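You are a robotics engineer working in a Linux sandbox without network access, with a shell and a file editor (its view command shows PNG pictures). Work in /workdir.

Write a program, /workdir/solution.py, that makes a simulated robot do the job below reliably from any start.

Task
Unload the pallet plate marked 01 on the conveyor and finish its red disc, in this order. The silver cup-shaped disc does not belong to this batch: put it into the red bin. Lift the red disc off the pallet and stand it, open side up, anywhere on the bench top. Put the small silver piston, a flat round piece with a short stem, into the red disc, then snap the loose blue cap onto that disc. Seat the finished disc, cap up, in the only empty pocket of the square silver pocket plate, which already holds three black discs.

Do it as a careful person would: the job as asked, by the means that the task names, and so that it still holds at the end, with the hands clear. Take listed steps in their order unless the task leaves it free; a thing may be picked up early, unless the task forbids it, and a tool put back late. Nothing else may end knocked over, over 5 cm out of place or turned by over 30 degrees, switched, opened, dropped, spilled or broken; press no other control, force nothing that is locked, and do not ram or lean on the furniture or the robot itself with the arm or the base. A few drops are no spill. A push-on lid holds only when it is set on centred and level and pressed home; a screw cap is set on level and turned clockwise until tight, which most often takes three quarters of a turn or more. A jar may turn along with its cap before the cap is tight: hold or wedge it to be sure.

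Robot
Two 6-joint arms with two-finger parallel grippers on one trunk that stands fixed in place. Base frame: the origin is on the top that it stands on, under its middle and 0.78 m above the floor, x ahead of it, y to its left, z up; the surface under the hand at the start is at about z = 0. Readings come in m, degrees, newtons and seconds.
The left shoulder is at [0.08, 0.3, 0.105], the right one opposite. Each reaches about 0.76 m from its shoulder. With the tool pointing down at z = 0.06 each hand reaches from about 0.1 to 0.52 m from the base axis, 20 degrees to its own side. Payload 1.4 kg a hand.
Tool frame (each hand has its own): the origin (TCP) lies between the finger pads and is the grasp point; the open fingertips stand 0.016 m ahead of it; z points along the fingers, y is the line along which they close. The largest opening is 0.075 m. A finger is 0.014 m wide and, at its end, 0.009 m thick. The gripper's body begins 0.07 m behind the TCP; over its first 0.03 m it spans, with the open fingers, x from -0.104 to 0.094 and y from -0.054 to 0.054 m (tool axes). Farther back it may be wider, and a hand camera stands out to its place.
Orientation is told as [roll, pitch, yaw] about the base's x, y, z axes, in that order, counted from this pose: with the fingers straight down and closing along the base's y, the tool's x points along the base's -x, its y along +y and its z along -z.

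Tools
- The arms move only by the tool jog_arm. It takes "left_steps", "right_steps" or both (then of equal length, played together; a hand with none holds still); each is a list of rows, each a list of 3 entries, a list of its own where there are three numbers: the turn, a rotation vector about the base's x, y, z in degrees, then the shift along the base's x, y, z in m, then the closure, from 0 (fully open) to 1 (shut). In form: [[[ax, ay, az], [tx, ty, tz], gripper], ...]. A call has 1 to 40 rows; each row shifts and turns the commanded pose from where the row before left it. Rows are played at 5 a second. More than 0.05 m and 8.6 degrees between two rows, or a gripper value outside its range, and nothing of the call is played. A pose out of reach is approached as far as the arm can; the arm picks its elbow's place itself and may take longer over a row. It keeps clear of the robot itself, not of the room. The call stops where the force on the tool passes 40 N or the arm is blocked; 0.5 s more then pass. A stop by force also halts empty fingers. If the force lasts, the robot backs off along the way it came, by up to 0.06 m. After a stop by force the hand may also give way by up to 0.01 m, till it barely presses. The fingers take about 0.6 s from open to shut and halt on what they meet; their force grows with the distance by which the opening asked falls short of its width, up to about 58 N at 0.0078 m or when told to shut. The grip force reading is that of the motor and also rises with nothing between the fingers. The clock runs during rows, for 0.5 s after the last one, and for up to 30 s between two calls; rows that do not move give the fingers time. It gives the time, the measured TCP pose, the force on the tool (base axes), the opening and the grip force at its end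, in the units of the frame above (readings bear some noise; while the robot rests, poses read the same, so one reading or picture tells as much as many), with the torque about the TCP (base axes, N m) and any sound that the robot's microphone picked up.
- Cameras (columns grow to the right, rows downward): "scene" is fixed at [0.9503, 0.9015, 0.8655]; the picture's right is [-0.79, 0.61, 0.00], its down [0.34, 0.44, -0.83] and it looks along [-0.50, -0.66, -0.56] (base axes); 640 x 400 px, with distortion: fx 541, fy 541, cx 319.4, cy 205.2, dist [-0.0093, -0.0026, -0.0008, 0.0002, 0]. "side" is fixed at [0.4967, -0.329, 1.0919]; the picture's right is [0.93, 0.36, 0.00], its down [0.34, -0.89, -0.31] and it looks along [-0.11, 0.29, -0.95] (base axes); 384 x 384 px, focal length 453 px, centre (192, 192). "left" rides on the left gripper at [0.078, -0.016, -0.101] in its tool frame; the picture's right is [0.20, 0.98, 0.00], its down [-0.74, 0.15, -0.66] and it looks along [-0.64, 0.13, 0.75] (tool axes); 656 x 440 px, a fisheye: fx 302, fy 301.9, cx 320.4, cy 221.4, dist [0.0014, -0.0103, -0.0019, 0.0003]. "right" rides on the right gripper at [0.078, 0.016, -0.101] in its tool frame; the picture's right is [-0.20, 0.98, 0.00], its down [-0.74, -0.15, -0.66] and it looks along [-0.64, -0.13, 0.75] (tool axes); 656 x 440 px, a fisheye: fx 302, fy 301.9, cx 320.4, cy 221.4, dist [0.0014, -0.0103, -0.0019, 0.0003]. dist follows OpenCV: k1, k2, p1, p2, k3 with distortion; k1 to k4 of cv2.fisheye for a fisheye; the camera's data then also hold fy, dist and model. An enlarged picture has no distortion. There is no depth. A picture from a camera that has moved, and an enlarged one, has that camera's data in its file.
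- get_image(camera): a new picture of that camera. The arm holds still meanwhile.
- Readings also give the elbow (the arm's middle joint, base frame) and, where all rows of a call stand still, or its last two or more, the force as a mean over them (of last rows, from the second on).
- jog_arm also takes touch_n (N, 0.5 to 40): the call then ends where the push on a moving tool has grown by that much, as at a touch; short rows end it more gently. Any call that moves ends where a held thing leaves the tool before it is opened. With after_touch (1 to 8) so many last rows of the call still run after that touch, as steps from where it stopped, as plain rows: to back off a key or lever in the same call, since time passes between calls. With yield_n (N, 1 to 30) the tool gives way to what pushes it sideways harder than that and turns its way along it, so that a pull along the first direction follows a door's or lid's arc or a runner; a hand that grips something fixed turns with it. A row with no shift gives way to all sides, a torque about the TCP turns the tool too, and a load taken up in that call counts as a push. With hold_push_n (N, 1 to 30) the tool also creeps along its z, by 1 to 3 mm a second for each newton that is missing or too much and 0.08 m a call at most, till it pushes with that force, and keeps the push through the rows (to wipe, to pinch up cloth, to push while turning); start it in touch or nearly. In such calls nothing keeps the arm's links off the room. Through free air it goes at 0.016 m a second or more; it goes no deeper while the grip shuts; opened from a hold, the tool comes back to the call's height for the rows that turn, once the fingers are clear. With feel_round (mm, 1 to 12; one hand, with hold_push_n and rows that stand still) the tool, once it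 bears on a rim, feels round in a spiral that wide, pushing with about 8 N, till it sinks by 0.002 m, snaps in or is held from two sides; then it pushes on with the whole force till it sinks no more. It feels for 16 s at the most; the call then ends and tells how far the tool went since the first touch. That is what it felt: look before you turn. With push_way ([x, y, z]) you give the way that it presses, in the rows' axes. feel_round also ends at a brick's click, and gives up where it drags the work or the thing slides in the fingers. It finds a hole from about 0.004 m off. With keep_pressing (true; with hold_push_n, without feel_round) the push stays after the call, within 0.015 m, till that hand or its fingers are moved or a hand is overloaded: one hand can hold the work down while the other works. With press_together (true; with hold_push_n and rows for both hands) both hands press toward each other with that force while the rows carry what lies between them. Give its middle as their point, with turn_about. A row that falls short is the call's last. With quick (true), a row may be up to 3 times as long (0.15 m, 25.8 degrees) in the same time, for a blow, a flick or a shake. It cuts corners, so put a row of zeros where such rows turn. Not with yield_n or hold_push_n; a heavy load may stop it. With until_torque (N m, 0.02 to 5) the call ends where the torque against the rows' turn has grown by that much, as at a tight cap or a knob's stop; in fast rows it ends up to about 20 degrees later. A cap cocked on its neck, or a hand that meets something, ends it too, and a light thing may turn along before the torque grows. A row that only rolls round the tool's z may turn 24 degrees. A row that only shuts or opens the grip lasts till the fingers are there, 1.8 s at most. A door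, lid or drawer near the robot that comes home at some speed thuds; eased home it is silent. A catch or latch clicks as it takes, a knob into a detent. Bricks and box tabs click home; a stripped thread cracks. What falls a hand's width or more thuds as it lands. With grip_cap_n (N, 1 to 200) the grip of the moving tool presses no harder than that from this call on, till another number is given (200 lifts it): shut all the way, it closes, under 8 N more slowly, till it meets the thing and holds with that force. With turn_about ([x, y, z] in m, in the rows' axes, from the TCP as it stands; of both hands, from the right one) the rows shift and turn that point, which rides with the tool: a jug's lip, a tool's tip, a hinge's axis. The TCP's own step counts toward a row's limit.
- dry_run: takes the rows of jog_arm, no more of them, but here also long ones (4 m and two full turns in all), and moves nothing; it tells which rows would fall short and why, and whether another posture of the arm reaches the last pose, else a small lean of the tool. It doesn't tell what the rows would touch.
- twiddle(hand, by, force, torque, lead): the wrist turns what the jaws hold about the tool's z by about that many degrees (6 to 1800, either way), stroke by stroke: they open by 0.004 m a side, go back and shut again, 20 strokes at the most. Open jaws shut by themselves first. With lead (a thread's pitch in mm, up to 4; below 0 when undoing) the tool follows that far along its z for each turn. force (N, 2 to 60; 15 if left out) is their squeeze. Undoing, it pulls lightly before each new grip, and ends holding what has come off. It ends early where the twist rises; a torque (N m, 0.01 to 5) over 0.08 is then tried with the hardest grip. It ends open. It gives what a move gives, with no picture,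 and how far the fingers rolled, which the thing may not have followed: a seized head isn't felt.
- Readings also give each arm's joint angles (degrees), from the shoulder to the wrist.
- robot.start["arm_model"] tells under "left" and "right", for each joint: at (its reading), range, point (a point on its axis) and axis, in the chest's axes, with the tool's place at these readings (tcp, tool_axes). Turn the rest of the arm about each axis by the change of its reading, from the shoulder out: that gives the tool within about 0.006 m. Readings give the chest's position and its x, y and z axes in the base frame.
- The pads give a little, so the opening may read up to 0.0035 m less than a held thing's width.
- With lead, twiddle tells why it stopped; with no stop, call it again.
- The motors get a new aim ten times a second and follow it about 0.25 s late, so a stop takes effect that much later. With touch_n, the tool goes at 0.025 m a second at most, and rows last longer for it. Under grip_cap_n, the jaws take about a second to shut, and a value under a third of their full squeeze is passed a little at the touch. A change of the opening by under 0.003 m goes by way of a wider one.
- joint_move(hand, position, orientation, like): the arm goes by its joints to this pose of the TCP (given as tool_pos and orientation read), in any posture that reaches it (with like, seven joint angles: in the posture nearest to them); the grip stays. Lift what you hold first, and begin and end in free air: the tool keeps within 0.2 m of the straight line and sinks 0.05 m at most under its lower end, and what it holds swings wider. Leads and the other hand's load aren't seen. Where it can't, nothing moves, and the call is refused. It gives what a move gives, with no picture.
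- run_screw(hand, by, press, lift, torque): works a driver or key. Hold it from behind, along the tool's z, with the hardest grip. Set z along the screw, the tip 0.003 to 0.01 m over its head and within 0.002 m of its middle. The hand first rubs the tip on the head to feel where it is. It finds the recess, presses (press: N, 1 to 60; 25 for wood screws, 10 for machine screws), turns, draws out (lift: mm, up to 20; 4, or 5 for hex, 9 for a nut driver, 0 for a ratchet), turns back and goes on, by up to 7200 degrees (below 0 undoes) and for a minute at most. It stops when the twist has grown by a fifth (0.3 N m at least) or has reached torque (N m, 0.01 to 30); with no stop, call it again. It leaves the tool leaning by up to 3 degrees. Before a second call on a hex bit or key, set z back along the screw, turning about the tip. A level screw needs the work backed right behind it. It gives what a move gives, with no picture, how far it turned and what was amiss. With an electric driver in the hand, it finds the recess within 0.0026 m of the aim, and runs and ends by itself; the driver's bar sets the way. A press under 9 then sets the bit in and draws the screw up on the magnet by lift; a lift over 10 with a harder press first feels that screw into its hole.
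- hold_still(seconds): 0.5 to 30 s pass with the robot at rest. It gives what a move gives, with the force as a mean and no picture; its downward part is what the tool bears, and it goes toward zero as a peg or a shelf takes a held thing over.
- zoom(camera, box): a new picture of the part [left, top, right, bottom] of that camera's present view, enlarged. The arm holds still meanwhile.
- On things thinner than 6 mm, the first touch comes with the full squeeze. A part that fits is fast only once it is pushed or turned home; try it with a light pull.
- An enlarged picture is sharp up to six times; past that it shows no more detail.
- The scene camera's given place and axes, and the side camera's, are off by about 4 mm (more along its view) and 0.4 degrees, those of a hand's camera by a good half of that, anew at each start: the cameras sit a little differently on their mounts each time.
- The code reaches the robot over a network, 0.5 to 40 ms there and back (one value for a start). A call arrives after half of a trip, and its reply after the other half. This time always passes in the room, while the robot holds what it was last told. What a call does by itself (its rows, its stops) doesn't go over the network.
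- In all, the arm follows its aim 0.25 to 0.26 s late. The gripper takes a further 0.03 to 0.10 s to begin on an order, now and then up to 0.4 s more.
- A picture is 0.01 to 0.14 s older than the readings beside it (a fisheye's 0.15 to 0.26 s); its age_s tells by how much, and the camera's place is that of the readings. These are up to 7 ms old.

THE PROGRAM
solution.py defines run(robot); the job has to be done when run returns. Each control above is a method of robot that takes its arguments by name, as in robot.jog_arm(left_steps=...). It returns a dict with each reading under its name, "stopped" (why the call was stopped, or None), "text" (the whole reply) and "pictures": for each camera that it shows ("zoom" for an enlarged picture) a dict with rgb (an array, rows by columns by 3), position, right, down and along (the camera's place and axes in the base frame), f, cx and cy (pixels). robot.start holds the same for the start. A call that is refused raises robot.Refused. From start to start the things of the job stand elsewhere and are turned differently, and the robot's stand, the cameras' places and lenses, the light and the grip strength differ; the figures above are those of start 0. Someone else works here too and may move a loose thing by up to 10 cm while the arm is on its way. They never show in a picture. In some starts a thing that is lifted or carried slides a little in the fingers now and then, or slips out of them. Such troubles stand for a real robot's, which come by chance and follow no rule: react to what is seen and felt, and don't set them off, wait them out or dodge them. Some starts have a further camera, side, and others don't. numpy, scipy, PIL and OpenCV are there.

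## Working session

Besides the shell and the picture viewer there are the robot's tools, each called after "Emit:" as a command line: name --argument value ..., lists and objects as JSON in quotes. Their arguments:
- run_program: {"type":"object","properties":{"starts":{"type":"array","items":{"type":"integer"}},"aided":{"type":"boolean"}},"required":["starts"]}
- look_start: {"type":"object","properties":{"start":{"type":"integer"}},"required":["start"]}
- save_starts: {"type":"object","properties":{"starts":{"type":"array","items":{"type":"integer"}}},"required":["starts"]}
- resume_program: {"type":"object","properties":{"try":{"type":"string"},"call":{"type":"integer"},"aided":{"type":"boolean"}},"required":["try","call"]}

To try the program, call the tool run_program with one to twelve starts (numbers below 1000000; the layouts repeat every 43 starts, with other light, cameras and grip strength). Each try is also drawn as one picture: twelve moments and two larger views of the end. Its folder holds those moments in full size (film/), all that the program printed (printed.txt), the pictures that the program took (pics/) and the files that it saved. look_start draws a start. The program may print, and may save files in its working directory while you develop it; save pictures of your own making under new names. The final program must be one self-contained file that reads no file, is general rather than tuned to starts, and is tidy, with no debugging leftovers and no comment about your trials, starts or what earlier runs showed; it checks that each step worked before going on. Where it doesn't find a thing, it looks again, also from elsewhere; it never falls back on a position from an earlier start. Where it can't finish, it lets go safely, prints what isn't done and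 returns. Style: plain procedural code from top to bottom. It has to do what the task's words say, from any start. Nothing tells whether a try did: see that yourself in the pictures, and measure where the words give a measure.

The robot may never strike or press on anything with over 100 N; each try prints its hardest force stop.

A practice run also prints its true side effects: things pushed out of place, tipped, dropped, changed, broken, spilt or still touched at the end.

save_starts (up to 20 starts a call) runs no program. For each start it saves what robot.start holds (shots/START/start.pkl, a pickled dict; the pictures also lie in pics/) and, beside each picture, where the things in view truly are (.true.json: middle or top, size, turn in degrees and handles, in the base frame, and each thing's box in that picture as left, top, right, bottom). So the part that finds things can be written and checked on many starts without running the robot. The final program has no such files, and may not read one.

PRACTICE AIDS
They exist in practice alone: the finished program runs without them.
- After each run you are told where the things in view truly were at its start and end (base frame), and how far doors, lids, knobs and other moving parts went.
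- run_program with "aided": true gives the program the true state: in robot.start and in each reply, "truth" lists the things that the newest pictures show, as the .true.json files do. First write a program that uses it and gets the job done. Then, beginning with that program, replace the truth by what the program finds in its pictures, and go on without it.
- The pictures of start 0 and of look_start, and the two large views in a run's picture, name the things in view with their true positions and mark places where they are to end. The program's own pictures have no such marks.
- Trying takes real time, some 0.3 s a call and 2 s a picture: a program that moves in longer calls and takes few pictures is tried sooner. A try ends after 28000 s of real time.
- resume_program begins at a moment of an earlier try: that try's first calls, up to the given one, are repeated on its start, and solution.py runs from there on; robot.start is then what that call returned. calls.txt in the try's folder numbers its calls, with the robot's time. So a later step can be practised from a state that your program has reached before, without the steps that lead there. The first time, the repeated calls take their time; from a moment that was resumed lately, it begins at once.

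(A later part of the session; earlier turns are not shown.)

```bash
cd /workdir && cat src/p7_steps.py src/p9_job.py src/dbg.py
```

```text
# -------------------------------------------------------------------- steps

def discard_silver_disc(job):
    """put the silver disc into the red bin"""
    if not job.pallet and not find_pallet(job) or "bin" not in job.places and not search(job, ["bin"]):
        return False
    hands = [hand for hand in HANDS if apart(job.places["bin"], arm_base(job, hand)) < 0.55] or HANDS
    name = "silver disc on the pallet" if "silver disc on the pallet" in job.places else "silver disc"
    plan = find(job, name, DISC_GRIP, hands)
    if not plan or not take(job, plan, name, DISC_GRIP):
        return False
    hand = plan.hand
    plan = find(job, "bin", DISC_GRIP, [hand], tilts=range(plan.tilt - 20, plan.tilt + 21, 5))
    if not plan or not holding(job):
        return False
    axes = plan.axes[0]
    for _ in range(3):
        middle = job.places["bin"]
        travel(job, hand, hover_over(middle, axes), axes)
        move(job, hand, tcp_over(middle, axes, 0.07), axes, step=0.015)
        if confirm(job, wide_view(job, hand), "bin", middle) and apart(job.places["bin"], middle) < 0.02:
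            break
    else:
        return False
    if not holding(job):
        return False
    lower(job, hand, 0.046, force=6, step=0.004, clear=0.035)
    release(job, 0.004)
    back_out(job, hand)
    return True


def stand_red_disc(job):
    """stand the red disc on the bench"""
    name = "red disc on the pallet" if "red disc on the pallet" in job.places else "red disc"
    plan = find(job, name, DISC_GRIP)
    if plan and name == "red disc":
        return True
    return plan and take(job, plan, name, DISC_GRIP) and put_down(job, ["piston", "cap", "pocket"])


def sunk(job):
    """How far the held part's foot is below the red disc's rim."""
    return job.places["red disc"][2] + 0.025 - held_pose(job)[0][2]


def tip_piston_in(job, axis):
    """Dip the piston's near edge into the bore, draw it against the near wall and level it about that edge.

    The edge is kept at one depth throughout: leaning on the rim would swing the piston in the fingers.
    """
    hand, rim = job.held.hand, job.places["red disc"] + 0.025 * UP
    ahead = facing(pose(job, hand)[1])
    side = np.cross(UP, ahead)
    if not carry_to(job, rim + 0.006 * ahead + 0.007 * UP, axis, 0.0008):
        say('BUMP', 'hook')
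        return
    for count, (turn, draw) in enumerate(LEVELLING):
        foot, axis = held_pose(job)
        edge = foot - 0.0145 * np.cross(side, axis)
        down = np.clip(0.8 * (edge[2] - rim[2] + 0.0042), -0.002, 0.002 if count else 0.005)
        play(job, {hand: [(np.radians(turn) * side, -MM * draw * ahead - down * UP)]}, turn_about=(edge - pose(job, hand)[0]).tolist())
    say('levelled', held_pose(job)[0] - rim, lean(held_pose(job)[1]))
    if sunk(job) < 0.008:
        lower(job, hand, 0.009 - sunk(job))
    job.places["red disc"] += (held_pose(job)[0] - rim) * FLAT


def leave_bore(job, hand):
    """Let the piston slide down. Open fingers would wedge in the bore, so they leave it shut, once nothing is between them."""
    job.held = None
    squeeze(job, hand, 0.012)
    for _ in range(4):
        squeeze(job, hand, 0)
        say('opened', opening(job, hand))
        if opening(job, hand) < 0.0015:
            break
        squeeze(job, hand, 0.012)
        raise_by(job, hand, 0.004, step=0.002)
    raise_by(job, hand, 0.028)
    back_out(job, hand)


def piston_inside(job):
    """Whether the last close view of the red disc shows its far wall red down to where a grey floor begins."""
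    view, foot = job.close, job.places["red disc"]
    rim = max(redness(view, foot, [17.5], [25], range(0, 360, 20)), redness(view, foot, [20], [8, 12], range(140, 221, 20)))
    wall = redness(view, foot, [15], range(14, 18), range(-30, 31, 10))
    floor = redness(view, foot, [9, 10, 11], [11], [-80, -70, -60, -50, 50, 60, 70, 80])
    say('inside', rim, wall, floor)
    tru('piston', 'disc')
    return floor < 0.45 * rim < wall


def inspect_red_disc(job):
    return find(job, "red disc", PISTON_GRIP, tilts=SMALL_TILTS)


def insert_piston(job):
    """put the piston into the red disc"""
    if "piston" not in job.places or "red disc" not in job.places:
        if not inspect_red_disc(job):
            return False
        if piston_inside(job):
            return True
    if not fetch(job, "piston", PISTON_GRIP, "red disc", MIDDLE_TILTS) or not bring(job, "red disc"):
        return False
    hand, axis = job.held.hand, tipped_axis(job)
    for _ in range(5):
        if not line_up(job, "red disc", 0.048, 0.002, looks=1, axis=axis):
            return False
        tip_piston_in(job, axis)
        if not holding(job):
            return False
        say("tip_piston_in", 'sunk', sunk(job) * 1e3)
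        tru('piston', 'disc')
        if sunk(job) > 0.0058:
            leave_bore(job, hand)
            return inspect_red_disc(job) and piston_inside(job)
        raise_by(job, hand, 0.012, step=0.002)
    return False


def set_cap_on(job):
    """Lay the loose cap on the red disc, centred and level, with a first light push."""
    if not fetch(job, "cap", CAP_GRIP, "red disc", SMALL_TILTS) or not bring(job, "red disc"):
        return False
    if not piston_inside(job):
        job.done.remove(insert_piston)
        return False
    job.places["covered disc"] = job.places["red disc"]
    if not line_up(job, "covered disc", 0.04, 0.002, looks=1):
        return False
    line_up(job, "covered disc", 0.028, 0.0006)
    if not holding(job):
        return False
    hand = job.held.hand
    job.snapped = False
    lower(job, hand, 0.012, clear=0.002)
    press(job, hand, 8)
    say('cap sunk', sunk(job) * 1e3, job.snapped)
    tru('piston', 'cap')
    release(job)
    del job.places["red disc"]
    return True


def centre_cap(job, hand, axes):
    """Cap and disc are equally wide, so a light pinch of both from two sides brings the cap to the middle."""
    for twist in (-40, 40):
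        turned = rotation(np.radians(twist) * UP) @ axes
        set_opening(job, hand, DISC_GRIP.opening)
        settle(job, hand, tcp_over(job.places["covered disc"], turned, 0.04), turned, 0.002)
        lower(job, hand, 0.025, force=8, step=0.004, clear=0.02)
        squeeze(job, hand, 0, grip_cap_n=10)
        squeeze(job, hand, DISC_GRIP.opening)
        raise_by(job, hand, 0.035)
        measure(job, hand, "covered disc", job.places["covered disc"])


def press_cap_home(job, hand, axes, force):
    """Push on the middle of the cap with shut fingers."""
    set_opening(job, hand, 0)
    settle(job, hand, tcp_over(job.places["covered disc"] + 0.004 * facing(axes), axes, 0.037), axes, 0.0015)
    lower(job, hand, 0.014, clear=0.004)
    press(job, hand, force)
    say('pressed', job.snapped)
    tru('piston', 'cap')
    raise_by(job, hand, 0.003, step=0.001)
    raise_by(job, hand, 0.03)


def snap_cap(job):
    """snap the loose cap onto the red disc"""
    if "covered disc" not in job.places and "red disc" not in job.places and not search(job, ["covered disc"]):
        return False
    if "red disc" in job.places:
        if not set_cap_on(job):
            return False
        hand = job.busy
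        axes = pose(job, hand)[1]
    else:
        plan = find(job, "covered disc", DISC_GRIP, tilts=SMALL_TILTS)
        if not plan:
            return False
        hand, axes = plan.hand, plan.axes[0]
    for force in (15, 20, 30):
        if job.snapped or measure(job, hand, "covered disc", job.places["covered disc"]) is None:
            break
        view, foot = job.close, job.places["covered disc"]
        if redness(view, foot, [17.5], [25], range(-90, 91, 20)) > 0.5 * redness(view, foot, [20], [8, 12], range(140, 221, 20)):
            job.places["red disc"] = job.places.pop("covered disc")
            return False
        if force > 15 or locate(view, "finished disc", foot, reach=3, depth=0.03).fit < 0.8:
            say('centre cap')
            centre_cap(job, hand, axes)
        press_cap_home(job, hand, axes, force)
    done = job.snapped and measure(job, hand, "finished disc", job.places["covered disc"]) is not None
    tru('piston', 'disc', 'cap')
    back_out(job, hand)
    return done


def tip_disc_in(job, axis):
    """Dip the disc's near edge into the pocket, draw it against the near wall, and slide it down that wall."""
    hand = job.held.hand
    ahead = facing(pose(job, hand)[1])
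    carry_to(job, job.places["pocket"] + 0.0045 * ahead + 0.015 * UP, axis)
    lower(job, hand, 0.013, clear=0.004)
    shift(job, hand, -0.0105 * ahead - 0.001 * UP, step=0.001)
    shift(job, hand, 0.0005 * ahead - 0.008 * UP, step=0.001, touch_n=9)
    shift(job, hand, -0.004 * ahead, step=0.001)
    say('in pocket', held_pose(job)[0] - job.places["pocket"])


def seat_disc(job):
    """seat the finished disc in the empty pocket"""
    if not find(job, "pocket", DISC_GRIP) or not fetch(job, "finished disc", FINISHED_GRIP, "pocket") or not bring(job, "pocket"):
        return False
    hand, axis = job.held.hand, tipped_axis(job)
    if not line_up(job, "pocket", 0.036, 0.003, axis=axis):
        return False
    tip_disc_in(job, axis)
    if not holding(job):
        return False
    (pos, axes), floor = pose(job, hand), job.places["pocket"]
    release(job, 0.004)
    seated = measure(job, hand, "seated disc", floor, reach=8) is not None
    back_out(job, hand)
    seated = seated or measure(job, hand, "seated disc", floor, reach=8) is not None
    tru('piston', 'disc', 'cap')
    if not seated and job.failures.count(seat_disc) < TRIES - 1:
        set_opening(job, hand, FINISHED_GRIP.opening)
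        if settle(job, hand, pos + 0.035 * UP, axes, 0.002) and settle(job, hand, pos + 0.003 * UP, axes, 0.002):
            shut_on(job, hand, "finished disc", floor + 0.005 * UP, FINISHED_GRIP, tilt_of(axes))
        raise_by(job, hand, 0.035)
    return seated


def new_job(robot):
    start = robot.start
    job = SimpleNamespace(
        robot=robot, readings=dict(start), arms=start["arm_model"], chest=np.array(start["chest position"]),
        offset={}, doubt={}, closure={}, mount={}, camera_shift={}, shift_votes={}, lens={}, views=[], places={}, tipped={}, held=None, pallet=None,
        done=[], failures=[], bumps=[], close=None, busy=None, snapped=False)
    for hand in HANDS:
        job.offset[hand], job.doubt[hand], job.closure[hand] = np.zeros(7), np.diag(OFFSET_SPREAD ** 2), 0.0
        pos, axes = read_pose(start, hand)
        eye, facing = camera_pose(start["pictures"][hand])
        job.mount[hand] = (eye - pos) @ axes, axes.T @ facing
        job.camera_shift[hand], job.shift_votes[hand] = STILL, np.zeros(len(CAMERA_SHIFTS))
        job.lens[hand] = make_view(job, hand, start["pictures"][hand])
    return job


def free_hands(job):
    """Set down what is still held, and lift both hands clear."""
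    if holding(job):
        put_down(job, ["red disc"])
    if holding(job):
        lower(job, job.held.hand, held_pose(job)[0][2] + 0.01, step=0.004)
        release(job)
    for hand in HANDS:
        back_out(job, hand)


def run(robot):
    job = new_job(robot)
    search(job, ["red disc on the pallet", "bin", "pocket", "cap", "piston"], least=2)
    steps = [discard_silver_disc, stand_red_disc, insert_piston, snap_cap, seat_disc]
    while len(job.done) < len(steps):
        step = next(step for step in steps if step not in job.done)
        say('=====', step.__name__)
        if step(job):
            job.done.append(step)
            continue
        free_hands(job)
        job.failures.append(step)
        if job.failures.count(step) == TRIES:
            break
    for hand in HANDS:
        park(job, hand)
    for step in steps:
        if step not in job.done:
            print("Not done:", step.__doc__)


# ---- dev only
import pickle as _pk, time as _time
class _Log:
    def __init__(s,robot): s.r=robot; s.L=[('start',{},_strip(robot.start))]; s.Refused=robot.Refused; s.start=robot.start; s.truth={}; s.note(robot.start)
    def note(s,r):
        for t in r.get('truth') or []:
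            s.truth.setdefault(t['name'],[]).append((len(s.L)-1,t))
    def __getattr__(s,n):
        def f(**k):
            t0=_time.time(); r=getattr(s.r,n)(**k); s.L.append((n,k,dict(_strip(r),real=_time.time()-t0))); s.note(r)
            ex=[l for l in (r.get('text') or '').split('\n') if l and not l.startswith(('left_','right_','chest','time_s','left joints','right joints'))] if n not in('zoom','get_image') else []
            if ex and "every row is in reach" not in ex[0]: say('      #',' | '.join(ex)[:260])
            return r
        return f
def _strip(r):
    r=dict(r)
    if r.get('pictures'): r['pictures']={c:{k:v for k,v in p.items() if k!='rgb'} for c,p in r['pictures'].items()}
    return r
_RB=[None]; _EX=[]
def say(*a):
    a=[np.round(x*1e3,1).tolist() if isinstance(x,np.ndarray) else round(float(x),3) if isinstance(x,(float,np.floating)) else x for x in a]
    print(len(_RB[0].L)-1 if _RB[0] else 0,*a,file=open('out.txt','a'))
def keep(tag,**k): _EX.append((len(_RB[0].L)-1,tag,k))
_run=run
def run(robot):
    rb=_RB[0]=_Log(robot); t=_time.time(); c=_time.process_time()
    try: _run(rb)
    finally:
        say('real',_time.time()-t,'cpu',_time.process_time()-c); _pk.dump((rb.L,_EX),open('log.pkl','wb'))
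def _near(name,foot):
    key={'finished':'disc','tipped':'disc','covered':'disc','seated':'disc','red':'disc','silver':'disc','pocket':'silver plate second pocket'}.get(name.split()[0],name); best=None
    L=_RB[0].truth.get(key,[]); L=[t for c,t in L if c==L[-1][0]]
    for t in L:
        p=np.array(t.get('centre',t.get('top')))*1.0
        if 'foot_top_z' in t: p[2]=t['foot_top_z'][0]
        if best is None or np.linalg.norm(p-foot)<np.linalg.norm(best[0]-foot): best=(p,t.get('tilt'))
    return best
def show(view,tag,s,guess,name=None):
    name=name or tag; b=_near(name,s.foot); name=tag if tag in SHAPES else name
    say('   fit',view.hand[0],tag,s.fit,s.foot,'ax',np.degrees(s.axis[:2]).round(1).tolist(),'d',s.foot-guess,*(['err',np.round((s.foot-b[0])*1e3).astype(int).tolist(),b[1]] if b else []))
    keep('fit',name=name,label=tag,fit=s.fit,px=outline(view,SHAPES[name].edges,s.foot,s.axis)[0],guess=(guess-view.eye)@view.axes,foot=(s.foot-view.eye)@view.axes,axis=s.axis@view.axes,up=UP@view.axes,usable=np.packbits(view.usable))
def tru(*names):
    r=_RB[0].L[-1][2].get('truth') or []
    say('   TRUE',[(t['name'],t['centre'],t['tilt']) for t in r if t['name'] in names and t['centre'][2]<.1 and not(t['name']=='disc' and t['size'][2]<.024)])
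```

```bash
cd /workdir && cat src/p2_see.py
```

```text
# ---------------------------------------------------------------- pictures

def project(view, points):
    """Pixels at which a view shows these places."""
    x, y, z = np.moveaxis((points - view.eye) @ view.axes, -1, 0)
    if view.fisheye is None:
        scale = 1 / np.maximum(z, 1e-3)
    else:
        radius = np.hypot(x, y) + 1e-12
        angle = np.arctan2(radius, z)
        scale = angle * np.polyval(view.fisheye, angle * angle) / radius
    return np.stack([x * scale, y * scale], -1) * view.focal + view.centre


def rays(view, pixels):
    """Directions in which a wide view's pixels look."""
    flat = (pixels - view.centre) / view.focal
    radius = np.linalg.norm(flat, axis=-1, keepdims=True)
    angle = radius
    for _ in range(3):
        angle = radius / np.polyval(view.fisheye, angle * angle)
    return np.concatenate([unit(flat) * np.sin(angle), np.cos(angle)], -1) @ view.axes.T


def look_up(image, pixels):
    """The image's values at the nearest pixels; those outside get the border's."""
    index = np.clip(np.rint(pixels).astype(int), 0, [image.shape[1] - 1, image.shape[0] - 1])
    return image[index[..., 1], index[..., 0]]


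def channels(rgb, blur):
    """Brightness, redness and blueness on a log scale, so that steps do not depend on the light."""
    log = np.log(cv2.GaussianBlur(rgb.astype(np.float32), (0, 0), blur) + 12)
    return np.dstack([log.mean(2), log[..., 0] - log[..., 1], log[..., 2] - log[..., 1]])


def slopes_of(rgb, blur):
    image = channels(rgb, blur)
    return np.stack([cv2.Sobel(image, -1, 1, 0), cv2.Sobel(image, -1, 0, 1)], 2) / 4


def hide(view, points):
    """Mark what lies behind the hull of these places as not to be used."""
    hull = cv2.convexHull(np.clip(project(view, points), -3000, 3000).astype(np.int32))
    cv2.fillConvexPoly(view.usable, hull, 0)


def drum(foot, axis, radius, low, high):
    """Points on the two rims of a cylinder, whose sizes are in mm."""
    first, second = across(axis)
    angles = np.linspace(0, 2 * np.pi, 24)[:, None]
    ring = radius * (np.cos(angles) * first + np.sin(angles) * second)
    return foot + MM * np.vstack([ring + low * axis, ring + high * axis])


def hide_held(job, view):
    held, shape = job.held, SHAPES[job.held.name]
    foot, axis = view.tool_pos + view.tool_axes @ held.foot, view.tool_axes @ held.axis
    hide(view, drum(foot, axis, shape.radius + 1, 0, 8 if held.name == "piston" else shape.height))


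def redness(view, foot, radii, heights, angles):
    """How red a view shows places round an upright axis: radii and heights in mm, angles from the far side."""
    beyond = bearing(foot - view.eye)
    points = [foot + MM * (r * heading(beyond + angle) + z * UP) for r in radii for z in heights for angle in angles]
    return np.median(look_up(channels(view.rgb, 1.5)[..., 1], project(view, np.array(points))))


def shows_base(view, foot, axis, height):
    """Whether the end of a disc that its axis points to is its base: a plain face, with no bore and no blue cap."""
    image = channels(view.rgb, 1.5)
    inner, rim, edge = (look_up(image, project(view, drum(foot, axis, radius, level, level)))
                        for radius, level in ((13.5, height), (17, height), (20, height - 2)))
    return np.percentile(np.abs(inner - rim).max(1), 70) < 0.15 and np.percentile(edge[:, 2] - edge[:, 1], 75) < 0.2


def shows_empty(view, floor):
    """Whether a pocket's floor looks like the plate round it."""
    image = channels(view.rgb, 1.5)
    inner, outer = (project(view, drum(floor, UP, radius, level, level)) for radius, level in ((10, 3), (26, 7)))
    inner, outer = (np.median(look_up(image, pixels[np.argsort(look_up(view.usable, pixels), kind="stable")[-20:]]), 0)
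                    for pixels in (inner, outer))
    say('   empty', (inner - outer).astype(float).round(2).tolist())
    return inner[0] - outer[0] > -0.8 and np.abs(inner - outer)[1:].max() < 0.3


def camera_pose(picture):
    axes = Rotation.from_matrix(np.array([picture["right"], picture["down"], picture["along"]]).T)
    return np.array(picture["position"]), axes.as_matrix()


def place_view(job, view):
    """Set a view's camera and hand to where they were, by the latest joint offsets."""
    view.eye, view.axes = corrected(job, view.hand, view.joints, *view.read)
    mount_pos, mount_axes = job.mount[view.hand]
    view.tool_axes = view.axes @ mount_axes.T
    view.tool_pos = view.eye - view.tool_axes @ mount_pos
    view.eye = view.eye + view.tool_axes @ job.camera_shift[view.hand]
    return view


def align_camera(job, view):
    """Refine where a camera sits on its hand by where it sees the dark outline of the shut fingers."""
    levels, halves = np.array(FINGER_OUTLINE).T
    edges = [([0, side * np.interp(z, levels, halves), z], [0, side, 0]) for z in range(-20, 23, 2) for side in (1, -1)]
    edges += [([0, y, levels[-1]], [0, 0, 2]) for y in np.linspace(-1, 1, 9)]
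    points, outward = MM * np.array(edges).transpose(1, 0, 2)
    points = points + [0, 0.0012 * OUTWARD[view.hand], 0] + job.camera_shift[view.hand] - CAMERA_SHIFTS[:, None]
    brightness = channels(view.rgb, 1.0)[..., 0]
    outer, inner = (cv2.remap(brightness, project(view, view.tool_pos + (points + step * outward) @ view.tool_axes.T).astype(np.float32),
                              None, cv2.INTER_LINEAR) for step in (0.4, -0.4))
    job.shift_votes[view.hand] += (outer - inner).clip(0, 1).mean(1) / (outer - inner).clip(0, 1).mean(1).max()
    job.camera_shift[view.hand] = CAMERA_SHIFTS[job.shift_votes[view.hand].argmax()]
    place_view(job, view)


def make_view(job, hand, picture):
    view = SimpleNamespace(
        hand=hand, rgb=picture["rgb"], joints=joint_angles(job, hand), read=camera_pose(picture),
        focal=np.array([picture["f"], picture.get("fy", picture["f"])]), centre=np.array([picture["cx"], picture["cy"]]),
        fisheye=np.r_[1, picture["dist"]][::-1] if picture.get("model") == "fisheye" else None)
    place_view(job, view)
    view.usable = np.pad(np.ones(np.subtract(view.rgb.shape[:2], 6), np.uint8), 3)
    if view.fisheye is not None:
        rows, columns = np.indices(view.usable.shape)
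        view.usable[np.hypot(columns - view.centre[0], rows - view.centre[1]) > LENS_ANGLE * view.focal[0]] = 0
    half = opening(job, hand) / MM / 2
    for side in (1, -1):
        for pair in zip(FINGER_COVER, FINGER_COVER[1:]):
            corners = [[x, side * (half + y), z] for z, front, back, thick in pair for x in (front, back) for y in (-1, thick)]
            hide(view, view.tool_pos + MM * np.array(corners) @ view.tool_axes.T)
    hide(view, view.tool_pos + MM * np.array([[x, y, -68] for x in (-106, 0) for y in range(-50, 51, 20)]) @ view.tool_axes.T)
    return view


def wide_view(job, hand):
    view = make_view(job, hand, job.robot.get_image(camera=hand)["pictures"][hand])
    if opening(job, hand) < 0.001:
        align_camera(job, view)
    if job.held and job.held.hand == hand:
        hide_held(job, view)
    view.slopes = slopes_of(view.rgb, 1.1)
    view.bare = bare_bench(view)
    view.colour = channels(view.rgb, 1.0)
    view.colour -= np.median(view.colour[(view.bare if view.bare.any() else view.usable) > 0], 0)
    for earlier in job.views:
        earlier.rgb = earlier.slopes = earlier.colour = None
    job.views.append(view)
    return view


def close_view(job, hand, middle, radius):
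    """An enlarged picture of the ball of this radius round middle; None where the camera does not see it."""
    lens = job.lens[hand]
    pos, axes = pose(job, hand)
    lens.eye, lens.axes = pos + axes @ job.mount[hand][0], axes @ job.mount[hand][1]
    pixel, size = project(lens, middle), np.array(lens.rgb.shape[1::-1])
    if not look_up(np.pad(np.ones(size[::-1] - 8), 4), pixel):
        return None
    half = np.clip(radius * lens.focal[0] / np.linalg.norm(middle - lens.eye), 45, 150)
    pixel = np.clip(pixel, half, size - half)
    box = [int(edge) for edge in np.r_[pixel - half, pixel + half]]
    return make_view(job, hand, job.robot.zoom(camera=hand, box=box)["pictures"]["zoom"])


def bare_bench(view):
    """Which pixels of a wide view show empty bench: those of large smooth patches."""
    edges = np.linalg.norm(view.slopes, axis=(2, 3)) > 0.05
    count, specks, stats, _ = cv2.connectedComponentsWithStats(edges.astype(np.uint8))
    edges &= (stats[:, cv2.CC_STAT_AREA] > 25)[specks]
    smooth = cv2.erode((~edges & (view.usable > 0)).astype(np.uint8), np.ones((5, 5)))
    count, patches = cv2.connectedComponents(smooth, connectivity=4)
    near = CELLS[apart(CELLS, view.eye) < 2 * view.eye[2]]
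    areas = np.bincount(look_up(patches, project(view, near)), minlength=count) * CELL ** 2
    areas[0] = 0
    return cv2.dilate((areas >= max(1e-3, min(0.03, areas.max())))[patches].astype(np.uint8), np.ones((7, 7))) & view.usable


# ------------------------------------------------------------ round things

def round_shape(radius, height, level, arcs, sides=()):
    """Edge points of a turned part, in mm from the middle of its foot, which stands at level (m).

    An arc is (radius, height, from, to, rounding, step), its angles counted from the side that
    faces the camera; a side is (radius, from, to, step). step is how the picture's channels
    change across that edge, going outward.
    """
    rows = [(r, z, np.radians(angle), 0, rounding, *step) for r, z, first, last, rounding, step in arcs
            for angle in np.linspace(first, last, max(4, int((last - first) * r / 80)))]
    rows += [(r, z, 0, side, 0, *step) for r, low, high, step in sides
             for side in (1, -1) for z in np.arange(low, high, 1.5)]
    return SimpleNamespace(radius=radius, height=height, level=level, edges=np.array(rows))


def plain_cylinder(height):
    return round_shape(20, height, 0, [(19, 1, -80, 80, 1, ANY), (19, height - 1, 100, 260, 1, ANY), (19.6, height - 0.4, -70, 70, 0, ANY)],
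                       [(19.95, 3, height - 2, ANY)])


ANY, RED, BLUE, DARK, LIGHT = (0, 0, 0), (0, -1, 0), (0, 0.7, -0.7), (1, 0, 0), (-1, 0, 0)
RED_FOOT, RED_WALL = (19, 1, -80, 80, 1, RED), (19.95, 3, 23, RED)
CAP_TOP = [(19, 28, 100, 260, 1, BLUE), (19.95, 25.1, -70, 70, 0, BLUE)]
RED_TOP = [(19, 24, 100, 260, 1, RED), (16, 24, -70, 70, -1, DARK)]
SILVER_TOP = [(19, 24, 95, 265, 1, ANY), (16, 24, -70, 70, -1, ANY)]
SHAPES = {
    "red disc": round_shape(20, 25, 0, [RED_FOOT] + RED_TOP, [RED_WALL]),
    "red disc on the pallet": round_shape(20, 25, PALLET_SEAT, RED_TOP, [(19.95, 7, 23, RED)]),
    "finished disc": round_shape(20, 29, 0, [RED_FOOT] + CAP_TOP, [RED_WALL]),
    "seated disc": round_shape(20, 29, POCKET_FLOOR, CAP_TOP, [(19.95, 10, 23, RED)]),
    "covered disc": round_shape(20, 29, 0, [RED_FOOT], [(19.95, 3, 20, RED)]),
    "silver disc": plain_cylinder(25),
    "tipped silver disc": plain_cylinder(25),
    "tipped red disc": plain_cylinder(25),
    "tipped finished disc": plain_cylinder(29),
    "silver disc on the pallet": round_shape(20, 25, PALLET_SEAT, SILVER_TOP + [(22, 4, -80, 80, 0, ANY)], [(19.95, 7, 23, ANY)]),
    "cap": round_shape(20, 8, 0, [(19.95, 4.2, -80, 80, 0, BLUE), (19, 7, 100, 260, 1, BLUE)]),
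    "piston": round_shape(15, 16, 0, [(13.75, 3.1, -90, 90, 1, DARK), (14.45, 3.8, -70, 70, 0, LIGHT),
                                      (13.45, 5.1, 110, 250, 1, ANY)], [(3.7, 8, 15, ANY)]),
    "piston from above": round_shape(15, 16, 0, [(13.45, 5.1, -180, 176, 1, ANY), (3.2, 15.5, -180, 150, 0.5, ANY)]),
    "pocket": round_shape(22, 7, POCKET_FLOOR, [(21.5, 6, -180, 176, 0, ANY)]),
}


def outline(view, edges, foot, axis):
    """Pixels of a shape's edge points, and their outward normals, for one foot or for many."""
    radius, height, angle, side, rounding = edges[:, :5].T[..., None]
    foot = foot[..., None, :]
    toward = view.eye - foot - ((view.eye - foot) @ axis)[..., None] * axis
    angle = angle + side * np.arccos(np.minimum(1, MM * radius / np.linalg.norm(toward, axis=-1, keepdims=True)))
    toward = unit(toward)
    sideways = np.cross(axis, toward)
    cos, sin = np.cos(angle), np.sin(angle)
    points = foot + MM * (height * axis + radius * (cos * toward + sin * sideways))
    tangents = np.where(side, side * axis, cos * sideways - sin * toward)
    points += MM * rounding * unit(np.cross(tangents, view.eye - points))
    pixels = project(view, points)
    return pixels, unit(project(view, points + 1e-4 * tangents) - pixels)[..., ::-1] * [-1, 1]


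def response(steps, wanted):
    """How strongly steps in the channels go the way that is wanted; any way counts where none is."""
    return np.where(wanted.any(-1), (steps * wanted).sum(-1), np.linalg.norm(steps, axis=-1))


def scan(view, slopes, edges, feet, axis):
    """How well a shape's outline lies on the picture's edges, for each of many places."""
    scores = []
    for some in np.array_split(feet, len(feet) // 2000 + 1):
        pixels, normals = outline(view, edges, some, axis)
        slope, normals = look_up(slopes, pixels), normals[..., None]
        over = response(slope[..., 0, :] * normals[..., 0, :] + slope[..., 1, :] * normals[..., 1, :], edges[:, 5:])
        along = np.linalg.norm(slope[..., 0, :] * normals[..., 1, :] - slope[..., 1, :] * normals[..., 0, :], axis=-1)
        worth = over / (np.abs(over) + 0.05) - 0.6 * along / (along + 0.05)
        scores.append((worth * look_up(view.usable, pixels)).mean(1))
    return np.concatenate(scores)


def rough_foot(view, shape, guess, axis, reach, depth):
    """The place near guess at which the shape's outline best meets the picture's edges."""
    sight = guess + MM * shape.edges[0, 1] * axis - view.eye
    scale = pixels_per_mm(view, guess)
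    step = max(0.7, reach / 20)
    offsets = np.arange(-reach, reach + step, step)
    offsets = np.array([(a, b) for a in offsets for b in offsets if np.hypot(a, b) <= reach]) @ across(unit(sight)) * MM
    feet = np.vstack([guess + (sight + offsets) * stretch - sight for stretch in np.arange(1 - depth, 1.001 + depth, 0.03)])
    slopes = slopes_of(view.rgb, max(0.9, 0.8 * step * scale)) * max(1, 0.9 * step * scale)
    return feet[scan(view, slopes, shape.edges[::2], feet, axis).argmax()]


def pixels_per_mm(view, place):
    spans = project(view, place + MM * np.array(across(unit(place - view.eye)))) - project(view, place)
    return np.sqrt(abs(np.linalg.det(spans)))


def locate(view, name, guess, axis=UP, reach=12, depth=0.06, give=4.0):
    """Fit a shape to an enlarged view, starting within reach (mm) of guess and about give degrees of axis.

    It returns the foot, the axis, and as fit the share of the outline that lies on edges.
    """
    shape = SHAPES[name]
    guess = rough_foot(view, shape, guess, axis, reach, depth)
    scale = pixels_per_mm(view, guess)
    image, leans = channels(view.rgb, max(0.6, 0.12 * scale)), np.radians(across(axis))
    state = np.r_[guess / MM, 0, 0]
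    step = max(0.25, 0.05 * scale)
    width = max(2, round(0.2 * scale / step))

    def draw(state):
        return outline(view, shape.edges, state[:3] * MM, unit(axis + state[3:] @ leans))

    for span in (1.5, 1.0, 0.7, 0.5):
        pixels, normals = draw(state)
        count = int(max(span * scale, 1.5) / step) + width
        offsets = np.arange(-count, count + 1) * step
        lines = pixels[:, None] + offsets[:, None] * normals[:, None]
        profiles = np.mean([cv2.remap(image, (lines + aside * scale * normals[:, None, ::-1] * [1, -1]).astype(np.float32),
                                      None, cv2.INTER_LINEAR) for aside in (-0.3, 0, 0.3)], 0)
        steps = response(profiles[:, 2 * width:] - profiles[:, :-2 * width], shape.edges[:, None, 5:])
        best, strength, shown = steps.argmax(1), steps.max(1), look_up(view.usable, pixels) > 0
        good = shown & (best > 0) & (best < steps.shape[1] - 1) & (strength > 0.03)
        if good.sum() < 12:
            return SimpleNamespace(foot=guess, axis=axis, fit=0.0)
        found = pixels + offsets[best + width, None] * normals
        weights = np.sqrt(strength[good] / (strength[good] + 0.05))
        solution = least_squares(
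            lambda x: np.r_[((draw(x)[0] - found) * normals).sum(1)[good] * weights / scale, 0.3 * x[3:] / give],
            state, loss="soft_l1" if span > 1.2 else "cauchy", f_scale=span / 3, x_scale=[1, 1, 1, give, give], max_nfev=15)
        state = solution.x
    close = np.abs(solution.fun[:-2] / weights) < max(0.3, 0.6 / scale)
    return SimpleNamespace(foot=state[:3] * MM, axis=unit(axis + state[3:] @ leans),
                           fit=close.sum() / max(shown.sum(), 0.6 * len(shown)))


def calibrate(job, view, sighting, height, axis_noise):
    """Refine the arm's joint offsets by a thing known to stand upright at this height, and move the sighting along."""
    hand = view.hand
    seen_foot, seen_axis = (sighting.foot - view.eye) @ view.axes, sighting.axis @ view.axes
    points, hinges = forward(job, hand, view.joints + job.offset[hand])[2:]
    slopes = np.radians(np.vstack([np.cross(hinges, UP).T[:2], np.cross(hinges, sighting.foot - points).T[2:]]))
    doubt = job.doubt[hand] + np.diag((0.15 * OFFSET_SPREAD) ** 2)
    noise = np.diag([np.radians(axis_noise), np.radians(axis_noise), 0.006 * np.linalg.norm(seen_foot)]) ** 2
    gain = doubt @ slopes.T @ np.linalg.inv(slopes @ doubt @ slopes.T + noise)
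    job.offset[hand][TURNING_JOINTS] -= gain @ np.r_[sighting.axis[:2], sighting.foot[2] - height]
    job.doubt[hand] = doubt - gain @ slopes @ doubt
    for earlier in job.views + [view]:
        place_view(job, earlier)
    sighting.foot, sighting.axis = view.eye + view.axes @ seen_foot, view.axes @ seen_axis
```

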